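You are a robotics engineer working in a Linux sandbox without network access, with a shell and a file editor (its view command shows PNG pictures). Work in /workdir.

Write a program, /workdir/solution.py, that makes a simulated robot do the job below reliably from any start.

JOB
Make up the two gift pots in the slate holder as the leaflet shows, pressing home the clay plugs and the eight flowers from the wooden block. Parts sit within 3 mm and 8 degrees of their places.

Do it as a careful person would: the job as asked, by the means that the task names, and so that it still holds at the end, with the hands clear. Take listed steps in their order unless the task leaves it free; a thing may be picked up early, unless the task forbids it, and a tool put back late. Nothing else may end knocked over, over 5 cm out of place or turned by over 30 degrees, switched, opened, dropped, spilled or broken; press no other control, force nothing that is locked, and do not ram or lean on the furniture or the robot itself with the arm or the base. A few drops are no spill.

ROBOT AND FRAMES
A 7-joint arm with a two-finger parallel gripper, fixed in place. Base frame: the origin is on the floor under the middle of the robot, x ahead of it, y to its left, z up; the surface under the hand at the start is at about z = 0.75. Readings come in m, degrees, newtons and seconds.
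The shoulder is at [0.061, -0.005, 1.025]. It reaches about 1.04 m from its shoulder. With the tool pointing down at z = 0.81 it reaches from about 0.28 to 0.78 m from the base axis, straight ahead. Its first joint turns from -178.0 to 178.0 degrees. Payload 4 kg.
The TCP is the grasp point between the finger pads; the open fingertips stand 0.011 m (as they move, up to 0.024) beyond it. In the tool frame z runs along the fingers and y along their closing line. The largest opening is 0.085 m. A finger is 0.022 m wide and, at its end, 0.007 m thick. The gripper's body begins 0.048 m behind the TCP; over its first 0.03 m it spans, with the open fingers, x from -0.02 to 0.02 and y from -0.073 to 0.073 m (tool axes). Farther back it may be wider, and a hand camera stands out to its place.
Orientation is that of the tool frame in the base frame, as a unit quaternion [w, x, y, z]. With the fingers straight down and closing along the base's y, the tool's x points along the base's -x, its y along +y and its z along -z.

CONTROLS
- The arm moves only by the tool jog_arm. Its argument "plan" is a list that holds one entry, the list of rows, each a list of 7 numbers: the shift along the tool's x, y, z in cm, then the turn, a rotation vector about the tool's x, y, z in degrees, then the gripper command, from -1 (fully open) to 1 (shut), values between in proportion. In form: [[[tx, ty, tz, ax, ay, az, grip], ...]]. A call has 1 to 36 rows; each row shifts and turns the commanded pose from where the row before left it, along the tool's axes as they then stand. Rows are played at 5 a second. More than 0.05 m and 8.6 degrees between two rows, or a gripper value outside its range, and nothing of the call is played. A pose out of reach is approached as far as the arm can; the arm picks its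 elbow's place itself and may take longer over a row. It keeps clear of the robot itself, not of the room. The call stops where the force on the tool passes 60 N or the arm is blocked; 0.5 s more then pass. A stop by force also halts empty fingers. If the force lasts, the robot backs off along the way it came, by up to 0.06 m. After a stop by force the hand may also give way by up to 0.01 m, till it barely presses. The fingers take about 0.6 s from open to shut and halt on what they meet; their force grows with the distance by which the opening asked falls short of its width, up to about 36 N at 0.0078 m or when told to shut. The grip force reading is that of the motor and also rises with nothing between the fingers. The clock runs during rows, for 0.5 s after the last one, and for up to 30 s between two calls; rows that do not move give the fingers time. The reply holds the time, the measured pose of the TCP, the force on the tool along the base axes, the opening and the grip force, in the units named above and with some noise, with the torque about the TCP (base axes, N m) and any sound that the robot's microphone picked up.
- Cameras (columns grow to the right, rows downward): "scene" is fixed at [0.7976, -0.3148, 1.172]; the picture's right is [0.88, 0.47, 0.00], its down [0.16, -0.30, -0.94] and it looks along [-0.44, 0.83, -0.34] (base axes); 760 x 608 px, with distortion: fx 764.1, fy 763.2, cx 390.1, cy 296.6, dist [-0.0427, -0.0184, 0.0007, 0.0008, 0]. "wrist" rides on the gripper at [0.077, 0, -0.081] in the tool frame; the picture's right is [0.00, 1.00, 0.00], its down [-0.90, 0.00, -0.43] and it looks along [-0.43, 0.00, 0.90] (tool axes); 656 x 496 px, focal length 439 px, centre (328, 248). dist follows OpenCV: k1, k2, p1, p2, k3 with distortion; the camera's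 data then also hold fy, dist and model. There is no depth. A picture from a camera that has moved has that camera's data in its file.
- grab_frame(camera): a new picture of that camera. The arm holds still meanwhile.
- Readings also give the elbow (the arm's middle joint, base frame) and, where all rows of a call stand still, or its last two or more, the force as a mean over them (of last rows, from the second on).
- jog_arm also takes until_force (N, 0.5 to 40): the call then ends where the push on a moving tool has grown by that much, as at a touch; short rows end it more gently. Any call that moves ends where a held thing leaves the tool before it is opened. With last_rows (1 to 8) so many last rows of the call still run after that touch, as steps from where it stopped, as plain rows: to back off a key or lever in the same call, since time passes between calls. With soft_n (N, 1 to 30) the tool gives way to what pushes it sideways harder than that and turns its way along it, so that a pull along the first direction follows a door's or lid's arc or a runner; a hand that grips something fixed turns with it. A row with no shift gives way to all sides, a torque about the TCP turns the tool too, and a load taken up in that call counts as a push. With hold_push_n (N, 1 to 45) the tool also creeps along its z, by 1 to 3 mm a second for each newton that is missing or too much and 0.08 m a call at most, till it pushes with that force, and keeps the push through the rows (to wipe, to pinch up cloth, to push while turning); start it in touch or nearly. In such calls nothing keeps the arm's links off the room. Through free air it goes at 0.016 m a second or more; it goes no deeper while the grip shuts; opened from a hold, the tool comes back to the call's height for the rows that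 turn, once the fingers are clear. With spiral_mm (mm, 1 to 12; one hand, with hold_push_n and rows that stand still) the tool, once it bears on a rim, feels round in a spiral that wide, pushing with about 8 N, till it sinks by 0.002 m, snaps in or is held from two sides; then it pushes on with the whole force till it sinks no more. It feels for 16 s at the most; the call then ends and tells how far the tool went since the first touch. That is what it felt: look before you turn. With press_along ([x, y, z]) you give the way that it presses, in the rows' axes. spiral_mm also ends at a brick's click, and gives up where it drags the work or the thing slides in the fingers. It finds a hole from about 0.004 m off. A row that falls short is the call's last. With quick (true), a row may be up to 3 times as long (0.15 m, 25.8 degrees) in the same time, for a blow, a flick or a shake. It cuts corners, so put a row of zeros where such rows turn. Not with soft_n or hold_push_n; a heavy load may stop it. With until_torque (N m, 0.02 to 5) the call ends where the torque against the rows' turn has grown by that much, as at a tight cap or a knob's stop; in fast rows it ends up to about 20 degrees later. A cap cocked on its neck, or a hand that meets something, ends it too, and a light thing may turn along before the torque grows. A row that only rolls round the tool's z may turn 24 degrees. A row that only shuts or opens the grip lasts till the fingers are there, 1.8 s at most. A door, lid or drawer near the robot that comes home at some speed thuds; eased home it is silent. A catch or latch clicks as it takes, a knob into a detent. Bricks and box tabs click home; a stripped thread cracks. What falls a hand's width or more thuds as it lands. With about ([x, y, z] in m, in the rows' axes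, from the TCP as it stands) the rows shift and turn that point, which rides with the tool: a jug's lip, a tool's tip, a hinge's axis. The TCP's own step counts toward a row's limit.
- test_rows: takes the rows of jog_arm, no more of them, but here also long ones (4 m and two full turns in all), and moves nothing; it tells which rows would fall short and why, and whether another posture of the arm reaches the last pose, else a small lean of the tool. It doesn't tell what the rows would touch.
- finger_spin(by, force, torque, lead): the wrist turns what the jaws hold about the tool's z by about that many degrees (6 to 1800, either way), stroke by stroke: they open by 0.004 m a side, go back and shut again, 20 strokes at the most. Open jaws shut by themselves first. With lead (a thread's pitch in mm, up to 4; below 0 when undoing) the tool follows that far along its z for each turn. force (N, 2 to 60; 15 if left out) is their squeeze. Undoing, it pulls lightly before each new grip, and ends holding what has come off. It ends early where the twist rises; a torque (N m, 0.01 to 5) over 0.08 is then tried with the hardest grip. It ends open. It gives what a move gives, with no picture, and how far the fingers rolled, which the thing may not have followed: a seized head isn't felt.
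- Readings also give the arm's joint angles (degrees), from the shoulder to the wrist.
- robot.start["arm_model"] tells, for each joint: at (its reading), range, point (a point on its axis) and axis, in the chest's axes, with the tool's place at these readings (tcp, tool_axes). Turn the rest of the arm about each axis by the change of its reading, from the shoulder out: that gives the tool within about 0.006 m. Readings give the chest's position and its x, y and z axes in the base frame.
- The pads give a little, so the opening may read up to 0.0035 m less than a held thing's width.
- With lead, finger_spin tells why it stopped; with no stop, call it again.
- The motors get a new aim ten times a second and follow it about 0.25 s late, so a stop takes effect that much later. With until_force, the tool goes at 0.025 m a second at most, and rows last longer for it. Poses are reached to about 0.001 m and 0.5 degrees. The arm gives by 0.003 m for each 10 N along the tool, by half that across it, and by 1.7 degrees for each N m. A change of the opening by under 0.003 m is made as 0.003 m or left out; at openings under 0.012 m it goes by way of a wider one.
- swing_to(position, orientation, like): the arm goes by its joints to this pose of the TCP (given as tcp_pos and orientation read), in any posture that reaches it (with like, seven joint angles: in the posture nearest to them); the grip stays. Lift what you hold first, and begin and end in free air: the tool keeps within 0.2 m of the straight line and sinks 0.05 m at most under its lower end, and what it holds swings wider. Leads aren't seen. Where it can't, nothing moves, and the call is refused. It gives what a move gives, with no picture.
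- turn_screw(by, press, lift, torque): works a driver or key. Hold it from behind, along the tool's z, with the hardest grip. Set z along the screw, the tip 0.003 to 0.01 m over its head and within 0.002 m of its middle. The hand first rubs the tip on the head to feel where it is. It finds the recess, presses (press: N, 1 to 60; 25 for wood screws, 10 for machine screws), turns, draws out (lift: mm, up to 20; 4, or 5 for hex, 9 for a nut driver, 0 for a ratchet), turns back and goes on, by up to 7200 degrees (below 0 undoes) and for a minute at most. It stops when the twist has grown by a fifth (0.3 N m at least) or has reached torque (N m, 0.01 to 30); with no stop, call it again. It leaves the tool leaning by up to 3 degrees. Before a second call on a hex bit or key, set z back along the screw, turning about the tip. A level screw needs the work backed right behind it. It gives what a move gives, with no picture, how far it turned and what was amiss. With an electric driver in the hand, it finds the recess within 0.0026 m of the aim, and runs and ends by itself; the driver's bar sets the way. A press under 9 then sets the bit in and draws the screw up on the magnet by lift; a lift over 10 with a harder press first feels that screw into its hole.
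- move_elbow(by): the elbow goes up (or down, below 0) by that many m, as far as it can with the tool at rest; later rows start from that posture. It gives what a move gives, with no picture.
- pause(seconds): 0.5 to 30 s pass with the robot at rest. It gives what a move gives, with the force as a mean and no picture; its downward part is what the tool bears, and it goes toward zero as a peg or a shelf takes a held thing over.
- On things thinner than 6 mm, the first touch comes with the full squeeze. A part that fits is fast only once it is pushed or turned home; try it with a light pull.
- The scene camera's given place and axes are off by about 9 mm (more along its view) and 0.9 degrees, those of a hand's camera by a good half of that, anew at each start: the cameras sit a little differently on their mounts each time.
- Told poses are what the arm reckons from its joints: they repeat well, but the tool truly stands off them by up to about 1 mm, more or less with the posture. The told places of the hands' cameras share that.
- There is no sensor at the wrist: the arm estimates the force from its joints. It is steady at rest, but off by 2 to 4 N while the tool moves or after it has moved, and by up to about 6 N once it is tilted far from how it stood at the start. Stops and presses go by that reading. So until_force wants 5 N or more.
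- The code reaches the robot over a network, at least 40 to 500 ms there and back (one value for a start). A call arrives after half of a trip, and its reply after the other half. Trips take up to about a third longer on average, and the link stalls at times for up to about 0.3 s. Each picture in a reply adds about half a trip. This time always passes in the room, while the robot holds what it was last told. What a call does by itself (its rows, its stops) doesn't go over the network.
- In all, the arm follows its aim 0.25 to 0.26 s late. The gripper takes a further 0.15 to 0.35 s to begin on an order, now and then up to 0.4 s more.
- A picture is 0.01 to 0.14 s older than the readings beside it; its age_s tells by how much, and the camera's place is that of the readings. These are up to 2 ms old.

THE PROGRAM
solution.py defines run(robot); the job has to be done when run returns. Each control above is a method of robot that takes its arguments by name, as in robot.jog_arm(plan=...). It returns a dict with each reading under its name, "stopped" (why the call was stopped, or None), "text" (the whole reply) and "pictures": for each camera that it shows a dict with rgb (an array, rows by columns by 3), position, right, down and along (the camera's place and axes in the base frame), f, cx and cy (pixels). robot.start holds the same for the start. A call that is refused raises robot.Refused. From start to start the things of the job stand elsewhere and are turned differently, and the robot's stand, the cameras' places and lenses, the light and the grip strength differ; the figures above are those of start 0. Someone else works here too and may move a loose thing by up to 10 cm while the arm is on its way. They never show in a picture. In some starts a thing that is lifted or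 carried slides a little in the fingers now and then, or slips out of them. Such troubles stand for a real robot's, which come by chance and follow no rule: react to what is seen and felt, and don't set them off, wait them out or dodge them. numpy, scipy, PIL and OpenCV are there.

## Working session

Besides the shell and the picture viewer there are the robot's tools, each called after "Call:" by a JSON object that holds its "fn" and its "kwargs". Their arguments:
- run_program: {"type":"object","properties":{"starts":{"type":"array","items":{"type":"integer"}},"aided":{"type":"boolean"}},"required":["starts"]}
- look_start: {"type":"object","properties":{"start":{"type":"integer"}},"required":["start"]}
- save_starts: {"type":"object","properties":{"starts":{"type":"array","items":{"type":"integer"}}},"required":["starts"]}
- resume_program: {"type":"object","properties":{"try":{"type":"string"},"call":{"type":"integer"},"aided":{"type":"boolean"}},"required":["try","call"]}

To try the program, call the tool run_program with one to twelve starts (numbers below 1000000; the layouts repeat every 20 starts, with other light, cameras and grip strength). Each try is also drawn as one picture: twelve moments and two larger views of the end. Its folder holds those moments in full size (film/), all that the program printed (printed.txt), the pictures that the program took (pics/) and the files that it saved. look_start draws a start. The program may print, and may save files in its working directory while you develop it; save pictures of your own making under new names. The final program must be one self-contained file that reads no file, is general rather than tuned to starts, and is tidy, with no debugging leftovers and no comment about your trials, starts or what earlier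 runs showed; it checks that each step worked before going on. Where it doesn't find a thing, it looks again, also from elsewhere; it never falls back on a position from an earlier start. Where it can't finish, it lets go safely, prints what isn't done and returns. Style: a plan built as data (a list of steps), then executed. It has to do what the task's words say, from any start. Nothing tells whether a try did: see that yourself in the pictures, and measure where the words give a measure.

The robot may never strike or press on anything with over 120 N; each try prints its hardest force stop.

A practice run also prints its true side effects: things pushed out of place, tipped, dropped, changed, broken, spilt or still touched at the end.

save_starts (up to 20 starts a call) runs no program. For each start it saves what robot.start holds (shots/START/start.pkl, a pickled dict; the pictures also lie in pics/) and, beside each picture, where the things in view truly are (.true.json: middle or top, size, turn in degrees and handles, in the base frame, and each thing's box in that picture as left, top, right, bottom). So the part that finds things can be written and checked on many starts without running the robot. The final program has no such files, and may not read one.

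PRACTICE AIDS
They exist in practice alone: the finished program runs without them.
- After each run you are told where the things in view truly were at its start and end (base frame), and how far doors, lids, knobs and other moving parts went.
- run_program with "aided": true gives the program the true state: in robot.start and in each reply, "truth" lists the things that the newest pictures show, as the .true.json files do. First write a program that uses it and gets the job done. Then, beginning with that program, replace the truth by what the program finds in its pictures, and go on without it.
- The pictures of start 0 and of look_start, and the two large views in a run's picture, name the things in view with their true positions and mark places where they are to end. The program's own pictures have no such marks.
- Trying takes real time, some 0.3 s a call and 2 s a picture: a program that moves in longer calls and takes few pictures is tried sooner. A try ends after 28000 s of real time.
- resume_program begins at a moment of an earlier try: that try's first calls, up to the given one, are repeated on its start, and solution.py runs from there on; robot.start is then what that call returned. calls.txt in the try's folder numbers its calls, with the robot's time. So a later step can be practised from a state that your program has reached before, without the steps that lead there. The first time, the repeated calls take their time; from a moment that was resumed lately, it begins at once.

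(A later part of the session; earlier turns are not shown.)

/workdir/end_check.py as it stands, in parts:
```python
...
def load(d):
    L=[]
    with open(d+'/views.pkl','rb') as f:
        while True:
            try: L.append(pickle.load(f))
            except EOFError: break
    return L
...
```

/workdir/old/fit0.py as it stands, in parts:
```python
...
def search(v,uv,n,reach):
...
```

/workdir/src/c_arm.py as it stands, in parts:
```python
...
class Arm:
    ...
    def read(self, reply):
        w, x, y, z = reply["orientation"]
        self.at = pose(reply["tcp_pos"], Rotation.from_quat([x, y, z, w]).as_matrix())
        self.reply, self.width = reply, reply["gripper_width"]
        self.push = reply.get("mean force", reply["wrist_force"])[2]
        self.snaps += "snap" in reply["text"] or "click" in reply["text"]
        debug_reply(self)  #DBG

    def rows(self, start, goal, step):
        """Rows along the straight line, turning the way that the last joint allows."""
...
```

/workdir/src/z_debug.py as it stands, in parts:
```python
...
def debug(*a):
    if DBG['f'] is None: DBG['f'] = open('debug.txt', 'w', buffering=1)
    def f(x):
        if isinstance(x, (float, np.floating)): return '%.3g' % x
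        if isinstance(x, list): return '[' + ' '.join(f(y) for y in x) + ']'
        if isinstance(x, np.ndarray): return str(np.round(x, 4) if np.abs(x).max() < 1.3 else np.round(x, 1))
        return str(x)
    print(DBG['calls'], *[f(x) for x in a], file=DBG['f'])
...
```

```bash
cd /workdir && sed -n '/^179 =====/,/^210 /p' runs/019_start76/debug.txt | cut -c1-190 | tail -32; echo; sed -n '/^234 =====/,/^263 /p' runs/019_start72/debug.txt | cut -c1-190 | tail -26; echo;  awk '$1>=190 && $1<=253' runs/025_start93/debug.txt | grep -v direct | cut -c1-190 | tail -52
```

```text
190 hold statice sprig [-0.8 0.2 75.1] change [-0 -0 0] 0.000115 truth in hand [-0.6 0.1 40.3] mine [-0.6 0.1 41.1] tilt 2
190 tip [334.7 255.9] [1.3 1.6] gain 23.5 level 0.385
190 hold statice sprig [-1.5 0.8 75.1] change [-0.7 0.5 -0] 0.85 truth in hand [-0.6 0.1 40.3] mine [-0.9 0.3 41.1] tilt 2
190 choose [0.3417 0.4202 0.8915] roll -7.92 lean 0.000115 gap 0.0451
191   jog 332 [342.  419.8 951.2] F [0.4 -2 -0.1] w 15.1 g 11.9 J3 -7.1 J7 -11.3
192 hold statice sprig [-1.5 0.8 75.1] change [0 0 0] 0.000115 truth in hand [-0.1 -0.2 40.2] mine [-0.9 0.3 41.1] tilt 1
192   direct 0.928 searched 0.927
192 fit brown plug [0.3511 0.4301 0.8027] yaw -41.7 tilt 0.0 score 0.928 err [0.1 0.1 0.7] 0.325 0
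193   jog 334 [341.5 420.9 911.1] F [0.1 -1 0.4] w 15.1 g 11.3 J3 -7 J7 -11.6
194 hold statice sprig [-1.5 0.8 75.1] change [-0 0 0] 0.000115 truth in hand [-0.9 0.2 40.1] mine [-0.9 0.3 41.1] tilt 1
194   direct 0.922 searched 0.922
194 fit brown plug [0.3508 0.4299 0.8027] yaw -41.8 tilt 0.0 score 0.922 err [-0.2 -0.1 0.7] 0.216 0
194 aim [  0.5  -0.3 -19.3]
195   jog 335 [341.5 420.9 909.9] F [0.7 -1.5 0.7] w 15.1 g 11.3 J3 -7 J7 -11.6
196   jog 337 [341.  420.3 893.2] F [1.8 -2.4 1] w 15.6 g 11.7 J3 -6.9 J7 -11.8
197   jog 338 [340.9 420.2 892.6] F [1.9 -1.8 2.3] w 15.6 g 11.6 J3 -6.9 J7 -11.8
198   jog 340 [342.  420.7 892. ] F [1 -1.9 4.5] w 15.1 g 11.9 J3 -7.1 J7 -11.6
199   jog 341 [341.5 421.  891.8] F [1.6 -1.5 5.9] w 15.1 g 12 J3 -6.9 J7 -11.9
200   jog 342 [341.8 420.6 891.2] F [1.3 -1 7] w 15.1 g 11.6 J3 -6.9 J7 -11.7
201   jog 343 [341.6 421.  890.6] F [1.2 -1.6 7.9] w 14.8 g 11.1 J3 -7 J7 -11.8
202   jog 345 [341.4 420.3 888.9] F [1.4 -1.6 8.5] w 14.8 g 10.7 J3 -6.9 J7 -11.8
203   jog 346 [341.3 421.1 887.4] F [1.4 -2.2 8.1] w 14.8 g 11.1 J3 -6.9 J7 -11.8
203 depth 18.8 snap 0
204   jog 349 [341.6 420.9 888. ] F [1.4 -1.6 0.2] w 31.7 g 0.1 J3 -7 J7 -11.8
205   jog 351 [341.1 419.5 953.3] F [1.1 -1.2 0.4] w 31.7 g 0.1 J3 -7.5 J7 -11.3
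206   jog 352 [341.1 419.5 953.2] F [0.9 -1.3 0.4] w 0 g 22.1 J3 -7.5 J7 -11.3
206 choose [0.3408 0.4187 0.9087] roll -11.2 lean 0.000115 gap 0.0535
207   jog 354 [340.6 418.4 968. ] F [0.1 -1.5 1.2] w 0 g 21.9 J3 -6.8 J7 -14
208   direct 0.938 searched 0.938
208 fit brown plug [0.3508 0.4302 0.803 ] yaw -43.0 tilt 0.1 score 0.938 err [-0.2 0.2 1] 0.00838 0
209   jog 356 [340.1 419.3 919.5] F [2.5 -1.3 1.6] w 0 g 22.1 J3 -6.7 J7 -14.6
210   jog 358 [341.2 420.1 909.2] F [1.7 -1.2 6.7] w 0 g 17.1 J3 -6.6 J7 -14.7

246   jog 413 [430.3 367.6 951.4] F [-0.6 0.7 0.7] w 15.1 g 11.9 J3 31.7 J7 -33.6
247 hold statice sprig [-0.9 -1.4 75.6] change [-0 0 0] 0.000115 truth in hand [-0.3 -0.5 40.4] mine [-0.7 -0.6 41.6] tilt 1
247   direct 0.913 searched 0.913
247 fit brown plug [0.4144 0.3689 0.8021] yaw -33.4 tilt 0.0 score 0.913 err [1.4 -0.1 0.1] -0.417 0
248   jog 415 [430.1 366.4 910.9] F [-0.9 -0.3 0.8] w 15.1 g 12.6 J3 30.3 J7 -32.1
249 hold statice sprig [-0.9 -1.4 75.6] change [0 0 0] 0.000115 truth in hand [-0.1 -0.4 39.9] mine [-0.7 -0.6 41.6] tilt 1
249   direct 0.924 searched 0.924
249 fit brown plug [0.4138 0.3687 0.8023] yaw -33.1 tilt 0.0 score 0.924 err [0.8 -0.3 0.3] -0.0927 0
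249 aim [ -1.1   0.6 -19.4]
250   jog 416 [429.1 366.  910.2] F [-0.1 0 0.7] w 15.1 g 12.6 J3 30.3 J7 -32.1
251   jog 418 [429.4 365.9 892.8] F [-0.7 0.4 1.5] w 15.1 g 12 J3 30 J7 -32
252   jog 419 [429.7 366.3 892.5] F [-0.2 -0.4 2.8] w 15.1 g 12.3 J3 29.6 J7 -31.6
253   jog 420 [429.4 366.2 892.3] F [0.1 -0.3 4.6] w 15.1 g 12.3 J3 29.6 J7 -31.6
254   jog 421 [429.7 366.5 891.5] F [-0.4 0 7] w 14.9 g 11.9 J3 29.5 J7 -31.5
255   jog 422 [429.8 366.5 890.8] F [-0.7 0.2 7] w 14.9 g 11.9 J3 29.5 J7 -31.5
256   jog 424 [429.4 366.3 889.7] F [-0.8 -0.3 7.2] w 14.9 g 12.3 J3 29.6 J7 -31.7
257   jog 425 [429.3 366.4 888.4] F [-0.4 -0.3 6.8] w 14.9 g 11.8 J3 29.5 J7 -31.7
257 depth 17.9 snap 0
258   jog 427 [429.1 366.4 888.6] F [-0.5 0.2 0.1] w 31.6 g 0.1 J3 29.5 J7 -31.8
259   jog 429 [428.2 365.  953.9] F [-0.9 0.9 1.1] w 31.6 g 0 J3 30.5 J7 -34.1
260   jog 430 [428.2 365.1 953.9] F [-0.7 0.8 1] w 0 g 22.2 J3 30.5 J7 -34.1
260 choose [0.4288 0.3679 0.9083] roll -14.9 lean 0.000115 gap 0.00881
261   jog 433 [428.5 368.2 968.5] F [0.2 0.4 -0.3] w 0 g 21.6 J3 21.5 J7 -5.1
262   direct 0.893 searched 0.893
262 fit brown plug [0.4159 0.3692 0.8028] yaw -32.6 tilt 0.0 score 0.893 err [0.9 -0.8 0.8] 5.39 0
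263   jog 435 [431.3 368.8 918.1] F [-0.2 0 1] w 0 g 21.7 J3 21.8 J7 -3.4

217 fit brown plug [0.3965 0.0018 0.8023] yaw 45.9 tilt 0.0 score 0.937 err [0.5 -0.2 0.3] -0.101 0
218   jog 393 [408.7  -7.8 912.3] F [0 -0.8 -0.1] w 14.4 g 18.7 J3 4.3 J7 -14
219 hold statice sprig [-1.3 -12.1 72.1] change [0 0 0] 0.000115 truth in hand [-1.1 -4.9 39] mine [-1.1 -5.2 38.8] tilt 2
219 fit brown plug [0.3966 0.0016 0.8021] yaw 45.9 tilt 0.0 score 0.908 err [0.6 -0.4 0.1] -0.126 0
219 aim [ -1.9   0.3 -23. ]
220   jog 394 [407.9  -7.4 909.3] F [0.3 -1.4 0.1] w 14.4 g 18.6 J3 4.3 J7 -14.3
221   jog 398 [408.2  -8.6 891.7] F [-0.5 0 0.6] w 14.4 g 18.7 J3 4.5 J7 -14.8 stopped in row 13: the force on the tool changed by as much as was asked; the commanded pose now lies on the ro
222   jog 399 [407.8  -7.8 891.5] F [-0.9 -0.2 3.8] w 14.4 g 18.9 J3 4.7 J7 -15.8
223   jog 400 [408.   -8.  891.3] F [-0.4 -1.1 6.8] w 14.4 g 18.7 J3 4.4 J7 -14.8
224   jog 401 [408.2  -7.9 891. ] F [-1 -1.3 8.8] w 14.4 g 19.1 J3 4.6 J7 -15.7
225   jog 402 [408.5  -7.6 890.2] F [-1.3 -1.2 10.3] w 14.4 g 18.7 J3 4.6 J7 -15.5 heard: snap
225 depth 13.4 snap 1
226   jog 404 [408.4  -7.9 890.4] F [-0.5 -0.6 -0.2] w 27.2 g 0 J3 4.6 J7 -15.5
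227   jog 406 [407.3  -7.3 955.6] F [0.5 -1 -1.2] w 27.2 g 0.2 J3 3.9 J7 -12.2
228 head 1
228 ===== statice into the brown plug, back left
229   jog 408 [407.1  -7.3 955.4] F [0.4 -0.9 -1] w 35.2 g 0 J3 3.9 J7 -12.3
229 choose [ 0.4002 -0.177   0.8379] roll -2.51 lean 0.000115 gap 0.0321 cost 0.631
230   jog 411 [ 400.6 -177.2  926.9] F [-0.6 -1.2 0.9] w 35.2 g 0 J3 15.3 J7 4.6
231 fit flower block [ 0.4753 -0.1473  0.7697] yaw 89.6 tilt 0.0 score 0.906 err [0.3 -0.3 -1.3] -0.396 0
232   jog 413 [ 399.5 -176.6  888.2] F [-0.2 0.6 -0.6] w 35.2 g 0.1 J3 14.8 J7 5
233   jog 416 [ 400.  -176.8  837.4] F [-0.8 -0.1 -0.2] w 35.2 g 0 J3 13.2 J7 7.2
234   jog 418 [ 399.8 -177.1  837.3] F [-0.7 -0.8 0.2] w 15.2 g 20.2 J3 12.7 J7 7.9
235   jog 420 [ 399.9 -176.9  865.5] F [-0.6 -0.1 -0.6] w 14.4 g 19.1 J3 13.7 J7 6.6
236 hold statice sprig [0 0.3 75.1] change [0 0 0] 0.000115 truth in hand [0.1 0.2 39.5] mine [0.1 0.1 41.1] tilt 1
236 choose [ 0.3822 -0.0022  0.8911] roll -13.7 lean 0.000115 gap 0.0102 cost 0.519
236 choose [ 0.5322 -0.0022  1.    ] roll -13.9 lean 0.000115 gap 0.14 cost 2
237   jog 424 [532.   -1.5 999. ] F [0.5 -0.1 -0.8] w 14.4 g 19.4 J3 6.2 J7 -11.7
238 hold statice sprig [0 0.3 75.1] change [0 0 0] 0.000115 truth in hand [-0 0.5 39] mine [0.1 0.1 41.1] tilt 1
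238 tip [339.8 241.3] [1.7 4.9] gain 17 level 0.379
238 hold statice sprig [-2.1 1 75.1] change [-2.1 0.7 -0] 2.11 truth in hand [-0 0.5 39] mine [-0.8 0.4 41.1] tilt 1
238 choose [ 0.3834 -0.0022  0.891 ] roll -13.7 lean 0.742 gap 0.00952 cost 0.662
239   jog 428 [383.4  -2.7 952.9] F [0.7 -0.9 0.1] w 14.4 g 18.3 J3 5.5 J7 -12.1
240 hold statice sprig [-2.1 1 75.1] change [0 0 0] 0.000115 truth in hand [0.3 3.3 38.9] mine [-0.8 0.4 41.1] tilt 8
240 fit brown plug [0.3974 0.0026 0.803 ] yaw 46.7 tilt 0.0 score 0.947 err [1.4 -0.4 1] 0.655 0
241   jog 430 [384.7  -1.7 914.2] F [-0.6 0.1 -0.9] w 14.4 g 19 J3 5.2 J7 -10.9
242 hold statice sprig [-2.1 1 75.1] change [0 0 0] 0.000115 truth in hand [-0.4 3.7 38.2] mine [-0.8 0.4 41.1] tilt 8
242 fit brown plug [0.3973 0.0027 0.8023] yaw 46.6 tilt 0.0 score 0.929 err [1.3 -0.3 0.3] 0.648 0
242 aim [ -2.1   0.5 -22.6]
243   jog 431 [383.7  -0.8 912.3] F [-0.1 -0.5 -0.3] w 14.4 g 18.9 J3 5.2 J7 -10.9
244   jog 434 [385.6  -0.8 899.9] F [-0.5 -0.5 -0.5] w 14 g 17.9 J3 5.1 J7 -11.3 stopped in row 12: the force on the tool changed by as much as was asked; the commanded pose now lies on the 
245   jog 436 [382.6  -1.9 892.2] F [0.1 -0.4 0.3] w 14 g 17.6 J3 5 J7 -10.3
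246   jog 437 [383.4  -1.5 891.4] F [-1.1 -0.5 2.5] w 14 g 18 J3 5 J7 -10.5
247   jog 438 [383.8  -1.2 890.6] F [-0.7 -0.5 4.4] w 14 g 17.7 J3 5.1 J7 -11.1
248   jog 439 [384.4  -1.1 889.9] F [-1.3 0 6.4] w 14 g 17.7 J3 5 J7 -10.6
249   jog 441 [383.9  -0.9 889.7] F [-0.9 -0.1 9.2] w 14 g 17.8 J3 5 J7 -10.5
250   jog 442 [383.8  -1.6 887.8] F [-0.9 -0.5 7.8] w 14 g 18.1 J3 5 J7 -10.4
250 depth 18 snap 0
251   jog 444 [383.5  -1.5 888.3] F [-0.7 -1.7 -1] w 26.8 g 0 J3 5 J7 -10.3
252   jog 446 [383.5  -1.3 954.8] F [0.3 -0.2 -1.5] w 26.8 g 0 J3 5.2 J7 -11.1
253 head 0
253 SETBACK the statice sprig does not stand in its hole
```

```bash
cd /workdir && cat > t_z.py <<'E'
import re,glob,numpy as np
R=[]
for d in sorted(glob.glob('runs/025_*')+glob.glob('runs/019_*')+glob.glob('runs/023_*')):
    L=open(d+'/debug.txt').read().split('\n'); bz=None; rows=[]; st=0
    for l in L:
        if '=====' in l: bz=None; st=0
        m=re.search(r'fit flower block \[(.*?)\].* err \[(.*?)\]',l)
        if m: bz=float(m.group(2).split()[2]); zz=float(m.group(1).split()[2]); st=0
        m=re.match(r'(\d+) hold (\w+) .*truth in hand \[(.*?)\] mine \[(.*?)\] tilt (\d+)',l)
        if m and bz is not None and m.group(2) in('bunny','statice','cotton','straw'):
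            st+=1
            if st==2:
                p=np.array(m.group(3).split(),float); q=np.array(m.group(4).split(),float)
                rows.append((('bunny','statice','cotton','straw').index(m.group(2)),bz,zz*1000,(p-q)[2]))
    if rows:
        r=np.array(rows); R+=rows; print(d[5:],'block z err %.1f'%r[:,1].mean(),'z %.1f'%r[:,2].mean(),'hold err %.1f +- %.1f'%(r[:,3].mean(),r[:,3].std()))
R=np.array(R); print(np.corrcoef(R[:,1],R[:,3])[0,1], np.polyfit(R[:,1],R[:,3],1))
for k in range(4): r=R[R[:,0]==k]; print(k,r[:,1].mean(),r[:,3].mean(),r[:,3].std(),(r[:,3]-r[:,1]).mean(),(r[:,3]-r[:,1]).std())
E
python3 t_z.py; cat t_slide.py
```

```text
019_start68 block z err -1.6 z 769.4 hold err -1.9 +- 0.4
019_start69 block z err -1.0 z 770.0 hold err -1.5 +- 0.5
019_start70 block z err -1.4 z 769.6 hold err -1.9 +- 0.3
019_start71 block z err -1.1 z 769.9 hold err -1.8 +- 0.5
019_start72 block z err -1.3 z 769.7 hold err -1.7 +- 0.5
019_start74 block z err -1.1 z 769.9 hold err -1.5 +- 0.3
019_start75 block z err -1.0 z 770.0 hold err -1.3 +- 0.6
019_start76 block z err -0.9 z 770.1 hold err -1.4 +- 0.4
019_start77 block z err -1.1 z 769.9 hold err -1.4 +- 0.6
019_start78 block z err -2.0 z 769.0 hold err -2.3 +- 0.1
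019_start79 block z err -1.2 z 769.8 hold err -1.9 +- 0.4
023_start80 block z err -0.7 z 770.3 hold err -1.5 +- 0.6
025_start81 block z err -1.0 z 770.1 hold err -1.3 +- 0.2
025_start82 block z err -0.9 z 770.1 hold err -1.4 +- 0.5
025_start83 block z err -0.3 z 770.7 hold err -1.1 +- 0.6
025_start84 block z err -1.4 z 769.6 hold err -1.8 +- 0.5
025_start85 block z err -1.0 z 770.0 hold err -1.4 +- 0.4
025_start86 block z err -0.8 z 770.2 hold err -1.5 +- 0.5
025_start89 block z err -0.9 z 770.1 hold err -1.3 +- 0.4
025_start93 block z err -1.2 z 769.8 hold err -1.9 +- 0.4
025_start98 block z err -0.9 z 770.1 hold err -1.4 +- 0.4
0.6659407957913237 [ 0.89610062 -0.61142872]
0 -0.9822580645161291 -1.5870967741935476 0.533849039604239 -0.6048387096774186 0.38329110446190295
1 -0.9796610169491525 -1.327118644067796 0.473297308101144 -0.3474576271186435 0.3055175837284185
2 -1.2842105263157897 -1.9947368421052631 0.4273217501091448 -0.7105263157894735 0.4564101766037641
3 -1.25 -1.688888888888888 0.33975299669823555 -0.438888888888888 0.40570773400577254
import sys,re,glob,pickle
from solution import *
import solution
solution.debug=lambda *a:None
from util import views
def vec(s): return np.array(s.split(),float)
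out=[]
for d in sorted(sum([glob.glob(f'runs/{a}_*') for a in sys.argv[1:]],[])):
    lines=open(d+'/debug.txt').read().split('\n'); V=views(d[5:])
    if not any(' aim ' in l for l in lines): continue
    b=Bench(); ks=sorted(V)
    try: b.grey=np.array([eval(l) for l in open(d+'/states.txt')][-1]['grey'])
    except Exception:
        b.find_board([View(*V[k][:2]) for k in ks[:3]])
    if b.grey is None: continue
    ref=None
    for i,l in enumerate(lines):
        m=re.match(r'(\d+) hold (.*?) \[(.*?)\].*truth in hand \[(.*?)\] mine \[(.*?)\]',l)
        if '=====' in l: ref=None
        if not m or ALL[m.group(2)] not in FLOWERS: continue
        n=int(m.group(1)); fl=ALL[m.group(2)]; tip,tr,mine=[vec(m.group(k))/1000 for k in (3,4,5)]
        sight=' tip ' in lines[i-1]
        if not sight and ref is None: continue
        head=tip+unit(mine-tip)*fl.waist
        p,mount,w,_=V[n]; view=View(p,mount)
        T=view.tool@pose(tip,aligning(UP,head-tip)); H=apply(view.tool,head)
        pts=np.array([apply(turned(T,H,turn(view.tool[:3,0],a)),line(0.003*UP,(fl.waist-0.022)*UP,20)[:,:3]) for a in span(14,1)])
        rgb=sample(view.smooth,view.project(pts))
        if sight: ref=(np.median(rgb[14],axis=0),tr); continue
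        out.append((d[5:],n,fl.name,(tr-ref[1])[1]*1000,rgb,ref[0],b.grey))
pickle.dump(out,open('v/slide.pkl','wb')); print(len(out))
```

```bash
cd /workdir && grep -n "swivel\|SETBACK\|PRACTICE\|short\|stopped" runs/024_start80/debug.txt | grep -v "force on the tool changed" | cut -c1-260 | head -50; grep -h "stopped\|short of\|fell short\|reach" runs/0{19,23,25}_*/debug.txt | grep -v "force on the tool changed" | cut -c1-300 | head -20
```

```text
15:141 PRACTICE DROP at [0.5762 0.3611 0.8455]
18:143 SETBACK the bunny tail slipped out of the fingers
43:158 swivel 101 0 [0.207  0.6959 0.809 ] [0.1997 0.7027 0.809 ] [0.2265 0.6776 0.8354] 55.2
76:179 SETBACK the bunny tail does not stand in its hole
96:191 SETBACK something is in the way to the bunny tail
115:202 SETBACK something is in the way to the bunny tail
134:213 SETBACK something is in the way to the bunny tail
153:224 SETBACK something is in the way to the bunny tail
46 SETBACK out of reach
47 SETBACK out of reach
48 SETBACK out of reach
336   jog 655 [ 609.   434.9 1039.2] F [0 -0.5 0.5] w 85.2 g 0 J3 12.4 J7 -0.9 out of reach, approached as far as the arm can: row 2 (row 2: joint 4 
12   jog 52 [317.9 362.9 958.9] F [0.6 0.4 -1.4] w 85.1 g 0 J3 -18.4 J7 81.9 out of reach, approached as far as the arm can: row 1
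8   jog 31 [  21.6  513.8 1203.8] F [-1.3 -1.5 0.7] w 85.2 g 0 J3 -51.3 J7 -18.2 out of reach, approached as far as the arm can: row 1
13   jog 47 [529.1 281.4 960. ] F [-2.3 -1.8 1.7] w 85.2 g 0.1 J3 -19.9 J7 80.8 out of reach, approached as far as the arm can: row 1
182   jog 355 [281.2 485.7 998. ] F [-3.3 -2 1.2] w 7.9 g 0.2 J3 -39 J7 75.9 heard: thud stopped in row 20: the held thing left the tool; the commanded pose is now the measured one
12   jog 43 [365.8 493.9 959.3] F [1 1.1 -0.1] w 85.1 g 0.1 J3 -13.7 J7 83.9 out of reach, approached as far as the arm can: row 1
68   jog 154 [372.1 442.5 918.2] F [0.7 1.7 -1.3] w 60.9 g 0.1 J3 18.7 J7 -87.6 out of reach, approached as far as the arm can: row 1
289   jog 512 [ 595.3  400.1 1019. ] F [0.9 1.8 0.3] w 20.6 g 17.3 J3 -11.2 J7 8.6 out of reach, approached as far as the arm can: row 5 (row 5: joint 4 at its end (1 is at the shoulder); short by 0.02 m and 0.0 degrees)
12   jog 47 [391.9 329.4 960.3] F [-0.2 0 -1.2] w 85 g 0 J3 -27.5 J7 77.4 out of reach, approached as far as the arm can: row 1
152   jog 328 [412.  376.6 957.2] F [0.1 -0.4 -1.8] w 25.4 g 0 J3 -23.4 J7 55.4 out of reach, approached as far as the arm can: row 1
1   jog 1 [ 539.9  -62.9 1024.8] F [0.2 -0.4 0.4] w 85.3 g 0 J3 35.9 J7 -159 out of reach, approached as far as the arm can: row 1
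116   jog 279 [426.8  -6.3 913.9] F [0.9 -1.5 0.5] w 60.8 g 0 J3 27.2 J7 -17 out of reach, approached as far as the arm can: row 1
1   jog 3 [ 501.2  -10.9 1044.4] F [0.8 -0.7 -2.9] w 85.1 g 0 J3 -33.6 J7 170 out of reach, approached as far as the arm can: row 1
3   jog 8 [ 505.8  -67.9 1168.7] F [1.7 0.8 -1.1] w 85.1 g 0 J3 -79.5 J7 175 out of reach, approached as far as the arm can: row 5 (row 5: joint 6, 7 at its end (1 is at the shoulder); short by 0.004 m and 1.0 degrees)
4   jog 8 [ 506.1  -67.6 1167.9] F [1.8 0.5 -0.6] w 85.1 g 0 J3 -79.4 J7 176 out of reach, approached as far as the arm can: row 1 (row 1: joint 6, 7 at its end (1 is at the shoulder); short by 0.02 m and 6.0 degrees)
6   jog 10 [ 506.1  -67.6 1167.8] F [1.7 0.5 -0.6] w 85.1 g 0.1 J3 -79.4 J7 176 out of reach, approached as far as the arm can: row 3 (row 3: joint 6, 7 at its end (1 is at the shoulder); short by 0.006 m and 6.0 degrees)
7   jog 10 [ 505.7  -67.7 1166.8] F [1.2 -0.1 -0.5] w 85.1 g 0 J3 -80.9 J7 176 out of reach, approached as far as the arm can: row 1 (row 1: joint 6, 7 at its end (1 is at the shoulder); short by 0.006 m and 6.0 degrees)
```

```bash
cd /workdir && sed -n 36,78p runs/024_start80/debug.txt | cut -c1-330; awk '$1<=14' runs/025_start87/debug.txt | cut -c1-220 | head -40; grep -h "out of reach" runs/0{19,23,25}_*/debug.txt | grep -v "J7 17[0-9]" | cut -c1-400 | head -14
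```

```text
154   jog 340 [598.5 305.3 785. ] F [-1.6 0.7 0.4] w 35.6 g 0.3 J3 0.7 J7 68.5
155   jog 343 [599.5 305.3 785.8] F [-1.5 -1.3 5.1] w 13.2 g 24.2 J3 0.8 J7 68.4
156   jog 344 [599.5 304.7 804.6] F [-1.2 -1 0.9] w 13.2 g 24.1 J3 0.6 J7 68.9
156 choose [0.209  0.6986 0.8092] roll -121 lean 55.2 gap 0.012 cost 10.6
156 choose [0.2339 0.6738 0.9529] roll 59.5 lean 25 gap 0.152 cost 0.418
157   jog 350 [233.6 674.1 955.1] F [0.7 -2.9 -1.2] w 12.8 g 24.9 J3 -22.3 J7 66.7
158 hold bunny tail [61.9 0 8.6] change [0 0 0] 0.000115 truth in hand [28.2 2.8 15.7] mine [26 0 15.7] tilt 125
158 swivel 101 0 [0.207  0.6959 0.809 ] [0.1997 0.7027 0.809 ] [0.2265 0.6776 0.8354] 55.2
159   jog 355 [222.8 681.7 933.8] F [-0.4 -0.4 0.5] w 12.8 g 24.2 J3 1 J7 2 out of reach, approached as far as the arm can: row 13 (row 13: joint 
160   jog 356 [223.4 683.7 930.5] F [-1.1 -2 0.5] w 12.8 g 24.6 J3 1.8 J7 2.1 out of reach, approached as far as the arm can: row 2 (row 2: joint 4 
161   jog 357 [223.1 682.3 929.1] F [-1.2 0.1 -0.4] w 12.8 g 24.3 J3 3.2 J7 0.7 out of reach, approached as far as the arm can: row 1 (row 1: joint 4 
162   jog 359 [222.2 681.5 928.1] F [1.1 -0.3 0.7] w 12.8 g 24.4 J3 2.9 J7 -0.3 out of reach, approached as far as the arm can: row 1 (row 1: joint 4 
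163   jog 362 [221.6 678.2 962.1] F [1.7 -0.7 -0.3] w 12.8 g 25 J3 0.5 J7 1.5
164   jog 364 [221.6 678.9 981.9] F [-0.2 -1.1 0.4] w 12.8 g 25.3 J3 0.8 J7 1.6
164 choose [0.501  0.4276 0.8971] roll -4.5 lean 0.000115 gap 0.0508 cost 0.0419
164 choose [0.476  0.4026 1.    ] roll -4.45 lean 0.000115 gap 0.146 cost 0.24
165   jog 368 [ 475.3  401.9 1000.7] F [0.4 -0.6 1.8] w 12.8 g 23.8 J3 13.6 J7 0.9
166 hold bunny tail [1.5 0 82.1] change [0 0 0] 0.000115 truth in hand [27.8 3.4 17.8] mine [1.5 0 45.6] tilt 100
166 tip [322.3 233.9] [  25.  -114.9] gain 75.6 level 0.264
166 hold bunny tail [53 8.5 53.2] change [51.4 8.5 -28.9] 58 truth in hand [27.8 3.4 17.8] mine [22.4 3.4 33.8] tilt 100
166 choose [0.5124 0.418  0.8891] roll -82.3 lean 56.5 gap 0.0269 cost 0.8
167   jog 372 [490.3 408.2 977. ] F [-0.6 -2.1 1.2] w 12.8 g 24.9 J3 -20.2 J7 -38.4 out of reach, approached as far as the arm can: row 10 (row 10: joint 
168   jog 373 [490.8 408.2 973.6] F [0.8 0.8 0.1] w 12.8 g 24.8 J3 -21.1 J7 -42.2 out of reach, approached as far as the arm can: row 2 (row 2: joint 6 
169 hold bunny tail [53 8.5 53.2] change [0 0 0] 0.000115 truth in hand [28.2 3.6 17.5] mine [22.4 3.4 33.8] tilt 72
169   direct 0.881 searched 0.843
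169 fit green plug [0.5034 0.4443 0.8024] yaw -5.1 tilt 0.0 score 0.881 err [0.4 0.3 0.4] 0.892 0
170   jog 377 [512.3 418.8 912.7] F [1.8 -1 -1] w 12.8 g 24.3 J3 -40.5 J7 -62.9
171 hold bunny tail [53 8.5 53.2] change [0 0 0] 0.000115 truth in hand [28.6 3.3 17.7] mine [22.4 3.4 33.8] tilt 43
171   direct 0.842 searched 0.838
171 fit green plug [0.5031 0.4446 0.802 ] yaw -5.5 tilt 0.0 score 0.842 err [0.1 0.6 0] 0.523 0
171 aim [ -1.1   1.3 -22. ]
172   jog 379 [512.2 419.6 910.1] F [1.7 -0.6 -1] w 12.8 g 24.5 J3 -40.5 J7 -62.7
173   jog 382 [512.2 419.3 890.8] F [0.7 -0.7 -0.3] w 12.8 g 24.6 J3 -40 J7 -61.3
174   jog 384 [512.1 419.3 890. ] F [1.1 -0.8 -1.3] w 12.8 g 25.1 J3 -40 J7 -61.3
175   jog 385 [511.8 419.2 888.3] F [0.2 -1 -1.2] w 12.8 g 24.6 J3 -39.7 J7 -61.2
176   jog 386 [512.1 419.5 886.9] F [0.2 -1.4 -1.1] w 12.8 g 25.1 J3 -39.9 J7 -61
176 depth 17.6 snap 0
177   jog 388 [512.1 419.4 886.9] F [0.2 -1.5 -1] w 26 g 0.1 J3 -39.9 J7 -61
178   jog 390 [512.4 419.1 957.2] F [2.8 -1.6 -1.2] w 26 g 0.1 J3 -40.4 J7 -65.8
179 head 0
179 SETBACK the bunny tail does not stand in its hole
180   jog 393 [512.4 419.  956.9] F [2.7 -1.6 -1.2] w 46 g 0.1 J3 -40.4 J7 -65.7
181   jog 394 [512.4 419.  956.9] F [2.7 -1.6 -1.2] w 46 g 0 J3 -40.4 J7 -65.7
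0   jog 0 [ 501.2  -11.2 1044.3] F [0 0 0] w 85.1 g 0.1 J3 -92.8 J7 138
0 ===== look over the bench
1   jog 3 [ 501.2  -10.9 1044.4] F [0.8 -0.7 -2.9] w 85.1 g 0 J3 -33.6 J7 170 out of reach, approached as far as the arm can: row 1
1 mount 0.879 [-0.0013 -0.0044  0.0108]
2   jog 6 [ 501.8  -11.1 1159.9] F [-0.1 -0.7 -1.2] w 85.1 g 0 J3 -34.2 J7 172
2 choose [ 0.5251 -0.2736  1.2029] roll -74.5 lean 25 gap 1 cost 0.893
3   jog 8 [ 505.8  -67.9 1168.7] F [1.7 0.8 -1.1] w 85.1 g 0 J3 -79.5 J7 175 out of reach, approached as far as the arm can: row 5 (row 5: joint 6, 7 at its end (1 is at the shoulder); short by 0.004 m and 1.0 degrees)
4   jog 8 [ 506.1  -67.6 1167.9] F [1.8 0.5 -0.6] w 85.1 g 0 J3 -79.4 J7 176 out of reach, approached as far as the arm can: row 1 (row 1: joint 6, 7 at its end (1 is at the shoulder); short by 0.02 m and 6.0 degrees)
5 choose [ 0.5857 -0.0555  1.2029] roll -54 lean 25 gap 1 cost 0.775
6   jog 10 [ 506.1  -67.6 1167.8] F [1.7 0.5 -0.6] w 85.1 g 0.1 J3 -79.4 J7 176 out of reach, approached as far as the arm can: row 3 (row 3: joint 6, 7 at its end (1 is at the shoulder); short by 0.006 m and 6.0 degrees
7   jog 10 [ 505.7  -67.7 1166.8] F [1.2 -0.1 -0.5] w 85.1 g 0 J3 -80.9 J7 176 out of reach, approached as far as the arm can: row 1 (row 1: joint 6, 7 at its end (1 is at the shoulder); short by 0.006 m and 6.0 degrees)
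8 choose [0.5547 0.1607 1.2029] roll -33 lean 25 gap 1 cost 0.772
9   jog 12 [ 505.6  -65.5 1166.5] F [0.8 -0.6 -1.3] w 85.1 g 0.1 J3 -81.1 J7 176 out of reach, approached as far as the arm can: row 3 (row 3: joint 6, 7 at its end (1 is at the shoulder); short by 0.01 m and 6.0 degrees
10   jog 12 [ 504.9  -63.4 1165.6] F [1 -0.5 -0.6] w 85.1 g 0 J3 -83.2 J7 175 out of reach, approached as far as the arm can: row 1 (row 1: joint 6, 7 at its end (1 is at the shoulder); short by 0.01 m and 6.0 degrees)
11 board [ 0.4931 -0.0074  0.7504] 90.1 0.475
11 find slate holder [0.835 0.538 0.332]
11 find flower block [0.754 0.491 0.428]
11 find blue pot [0 0 0]
11 find green plug [0 0 0]
11 find brown plug [0.902 0.299 0.233]
11 find white pot [0.938 0.456 0.374]
11 choose [0.442  0.2065 1.0529] roll -133 lean 25 gap 0.241 cost 0.767
12   jog 24 [ 486.9    9.6 1133.7] F [1.1 -2.3 -1.1] w 85.1 g 0.1 J3 -85.5 J7 175 out of reach, approached as far as the arm can: row 5 (row 5: joint 6, 7 at its end (1 is at the shoulder); short by 0.009 m and 2.0 degre
13   jog 25 [ 476.5   51.2 1115.3] F [-0.5 -1.7 -0.7] w 85.1 g 0.1 J3 -84.8 J7 176 out of reach, approached as far as the arm can: row 2 (row 2: joint 6, 7 at its end (1 is at the shoulder); short by 0.008 m and 2.0 degr
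14 find blue pot [0.844 0.843 0]
14 choose [0.3989 0.1817 1.0529] roll -43.2 lean 25 gap 0.226 cost 0.726
46 SETBACK out of reach
47 SETBACK out of reach
48 SETBACK out of reach
336   jog 655 [ 609.   434.9 1039.2] F [0 -0.5 0.5] w 85.2 g 0 J3 12.4 J7 -0.9 out of reach, approached as far as the arm can: row 2 (row 2: joint 4 
12   jog 52 [317.9 362.9 958.9] F [0.6 0.4 -1.4] w 85.1 g 0 J3 -18.4 J7 81.9 out of reach, approached as far as the arm can: row 1
8   jog 31 [  21.6  513.8 1203.8] F [-1.3 -1.5 0.7] w 85.2 g 0 J3 -51.3 J7 -18.2 out of reach, approached as far as the arm can: row 1
13   jog 47 [529.1 281.4 960. ] F [-2.3 -1.8 1.7] w 85.2 g 0.1 J3 -19.9 J7 80.8 out of reach, approached as far as the arm can: row 1
12   jog 43 [365.8 493.9 959.3] F [1 1.1 -0.1] w 85.1 g 0.1 J3 -13.7 J7 83.9 out of reach, approached as far as the arm can: row 1
68   jog 154 [372.1 442.5 918.2] F [0.7 1.7 -1.3] w 60.9 g 0.1 J3 18.7 J7 -87.6 out of reach, approached as far as the arm can: row 1
289   jog 512 [ 595.3  400.1 1019. ] F [0.9 1.8 0.3] w 20.6 g 17.3 J3 -11.2 J7 8.6 out of reach, approached as far as the arm can: row 5 (row 5: joint 4 at its end (1 is at the shoulder); short by 0.02 m and 0.0 degrees)
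12   jog 47 [391.9 329.4 960.3] F [-0.2 0 -1.2] w 85 g 0 J3 -27.5 J7 77.4 out of reach, approached as far as the arm can: row 1
152   jog 328 [412.  376.6 957.2] F [0.1 -0.4 -1.8] w 25.4 g 0 J3 -23.4 J7 55.4 out of reach, approached as far as the arm can: row 1
1   jog 1 [ 539.9  -62.9 1024.8] F [0.2 -0.4 0.4] w 85.3 g 0 J3 35.9 J7 -159 out of reach, approached as far as the arm can: row 1
116   jog 279 [426.8  -6.3 913.9] F [0.9 -1.5 0.5] w 60.8 g 0 J3 27.2 J7 -17 out of reach, approached as far as the arm can: row 1
```

```bash
cd /workdir && cat edit.py build.py && cp -r src old/src5 && cat > t_slide3.py <<'E'
import pickle,numpy as np
D=pickle.load(open('v/slide.pkl','rb'))
def ch(rgb): l=np.log(rgb+4); return np.stack([l.mean(-1),l[...,0]-l[...,1],l[...,2]-l[...,1]],-1)
for c0 in ((-0.9,-0.12,-0.6),(-0.7,-0.12,-0.45),(-0.8,-0.12,-0.55)):
  for sig in ((1.0,0.15,0.3),(1,0.15,0.4)):
    R=[]
    for run,n,fl,dy,rgb,ref,grey in D:
        s=np.exp(-(((ch(rgb)-ch(grey)-c0)/sig)**2).sum(-1)).mean(1)
        a=np.arange(-14,15); R.append((abs(dy)>1.9,s[abs(a)>=3].max()-s[abs(a)<=1].max(),run,n,round(dy,1),a[s.argmax()]))
    pos=sorted(r[1] for r in R if r[0]); neg=sorted(R,key=lambda r:-r[1]); neg=[r for r in neg if not r[0]]
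    print(c0,sig,len(R),'pos',np.round(pos,2),'neg top',[(round(float(r[1]),2),r[2][-2:],r[3],float(r[4])) for r in neg[:5]])
E
python3 t_slide3.py
```

```text
def sub(path, pairs):
    s=open(path).read()
    for a,b in pairs:
        if isinstance(a,tuple):
            i=s.index(a[0]); j=s.index(a[1],i) if a[1] else len(s); s=s[:i]+b+s[j:]
        else:
            assert s.count(a)==1,(a,s.count(a)); s=s.replace(a,b)
    open(path,'w').write(s)
import sys, glob
final = len(sys.argv) > 1 and sys.argv[1] == 'final'
files = sorted(f for f in glob.glob('src/*.py') if not (final and 'z_debug' in f))
text = ''.join(open(f).read() for f in files)
if final: text = ''.join(l for l in text.splitlines(True) if not l.rstrip().endswith('#DBG'))
elif len(sys.argv) > 1: text += open(sys.argv[1]).read()
open('solution.py', 'w').write(text)
compile(text, 'solution.py', 'exec'); print(len(text.splitlines()), 'lines')
(-0.9, -0.12, -0.6) (1.0, 0.15, 0.3) 338 pos [0.38 0.46 0.5  0.51 0.59 0.61 0.63 0.78 0.8  0.87 0.89 0.95 0.96] neg top [(0.13, '74', 166, 0.1), (0.11, '74', 164, 0.8), (-0.06, '74', 264, -0.1), (-0.1, '71', 268, -0.4), (-0.11, '86', 249, 0.0)]
(-0.9, -0.12, -0.6) (1, 0.15, 0.4) 338 pos [0.4  0.48 0.48 0.57 0.62 0.65 0.66 0.79 0.83 0.85 0.9  0.96 0.96] neg top [(0.08, '74', 164, 0.8), (0.08, '74', 166, 0.1), (-0.05, '74', 264, -0.1), (-0.1, '71', 268, -0.4), (-0.1, '77', 262, -0.8)]
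(-0.7, -0.12, -0.45) (1.0, 0.15, 0.3) 338 pos [0.26 0.27 0.3  0.39 0.45 0.59 0.63 0.67 0.71 0.75 0.85 0.86 0.89] neg top [(0.14, '86', 249, 0.0), (0.14, '74', 166, 0.1), (0.06, '86', 251, 0.2), (0.02, '74', 264, -0.1), (0.02, '74', 164, 0.8)]
(-0.7, -0.12, -0.45) (1, 0.15, 0.4) 338 pos [0.3  0.36 0.38 0.38 0.46 0.58 0.63 0.69 0.73 0.73 0.86 0.9  0.9 ] neg top [(0.11, '74', 166, 0.1), (0.08, '86', 249, 0.0), (0.05, '74', 164, 0.8), (0.04, '74', 264, -0.1), (0.02, '81', 153, 0.0)]
(-0.8, -0.12, -0.55) (1.0, 0.15, 0.3) 338 pos [0.35 0.46 0.47 0.49 0.51 0.58 0.64 0.79 0.83 0.86 0.89 0.96 0.97] neg top [(0.15, '74', 166, 0.1), (0.13, '74', 164, 0.8), (0.02, '86', 249, 0.0), (-0.03, '74', 264, -0.1), (-0.08, '86', 251, 0.2)]
(-0.8, -0.12, -0.55) (1, 0.15, 0.4) 338 pos [0.37 0.46 0.48 0.54 0.56 0.62 0.65 0.8  0.83 0.86 0.87 0.97 0.97] neg top [(0.1, '74', 166, 0.1), (0.1, '74', 164, 0.8), (-0.02, '74', 264, -0.1), (-0.08, '86', 249, 0.0), (-0.09, '77', 262, -0.8)]
```

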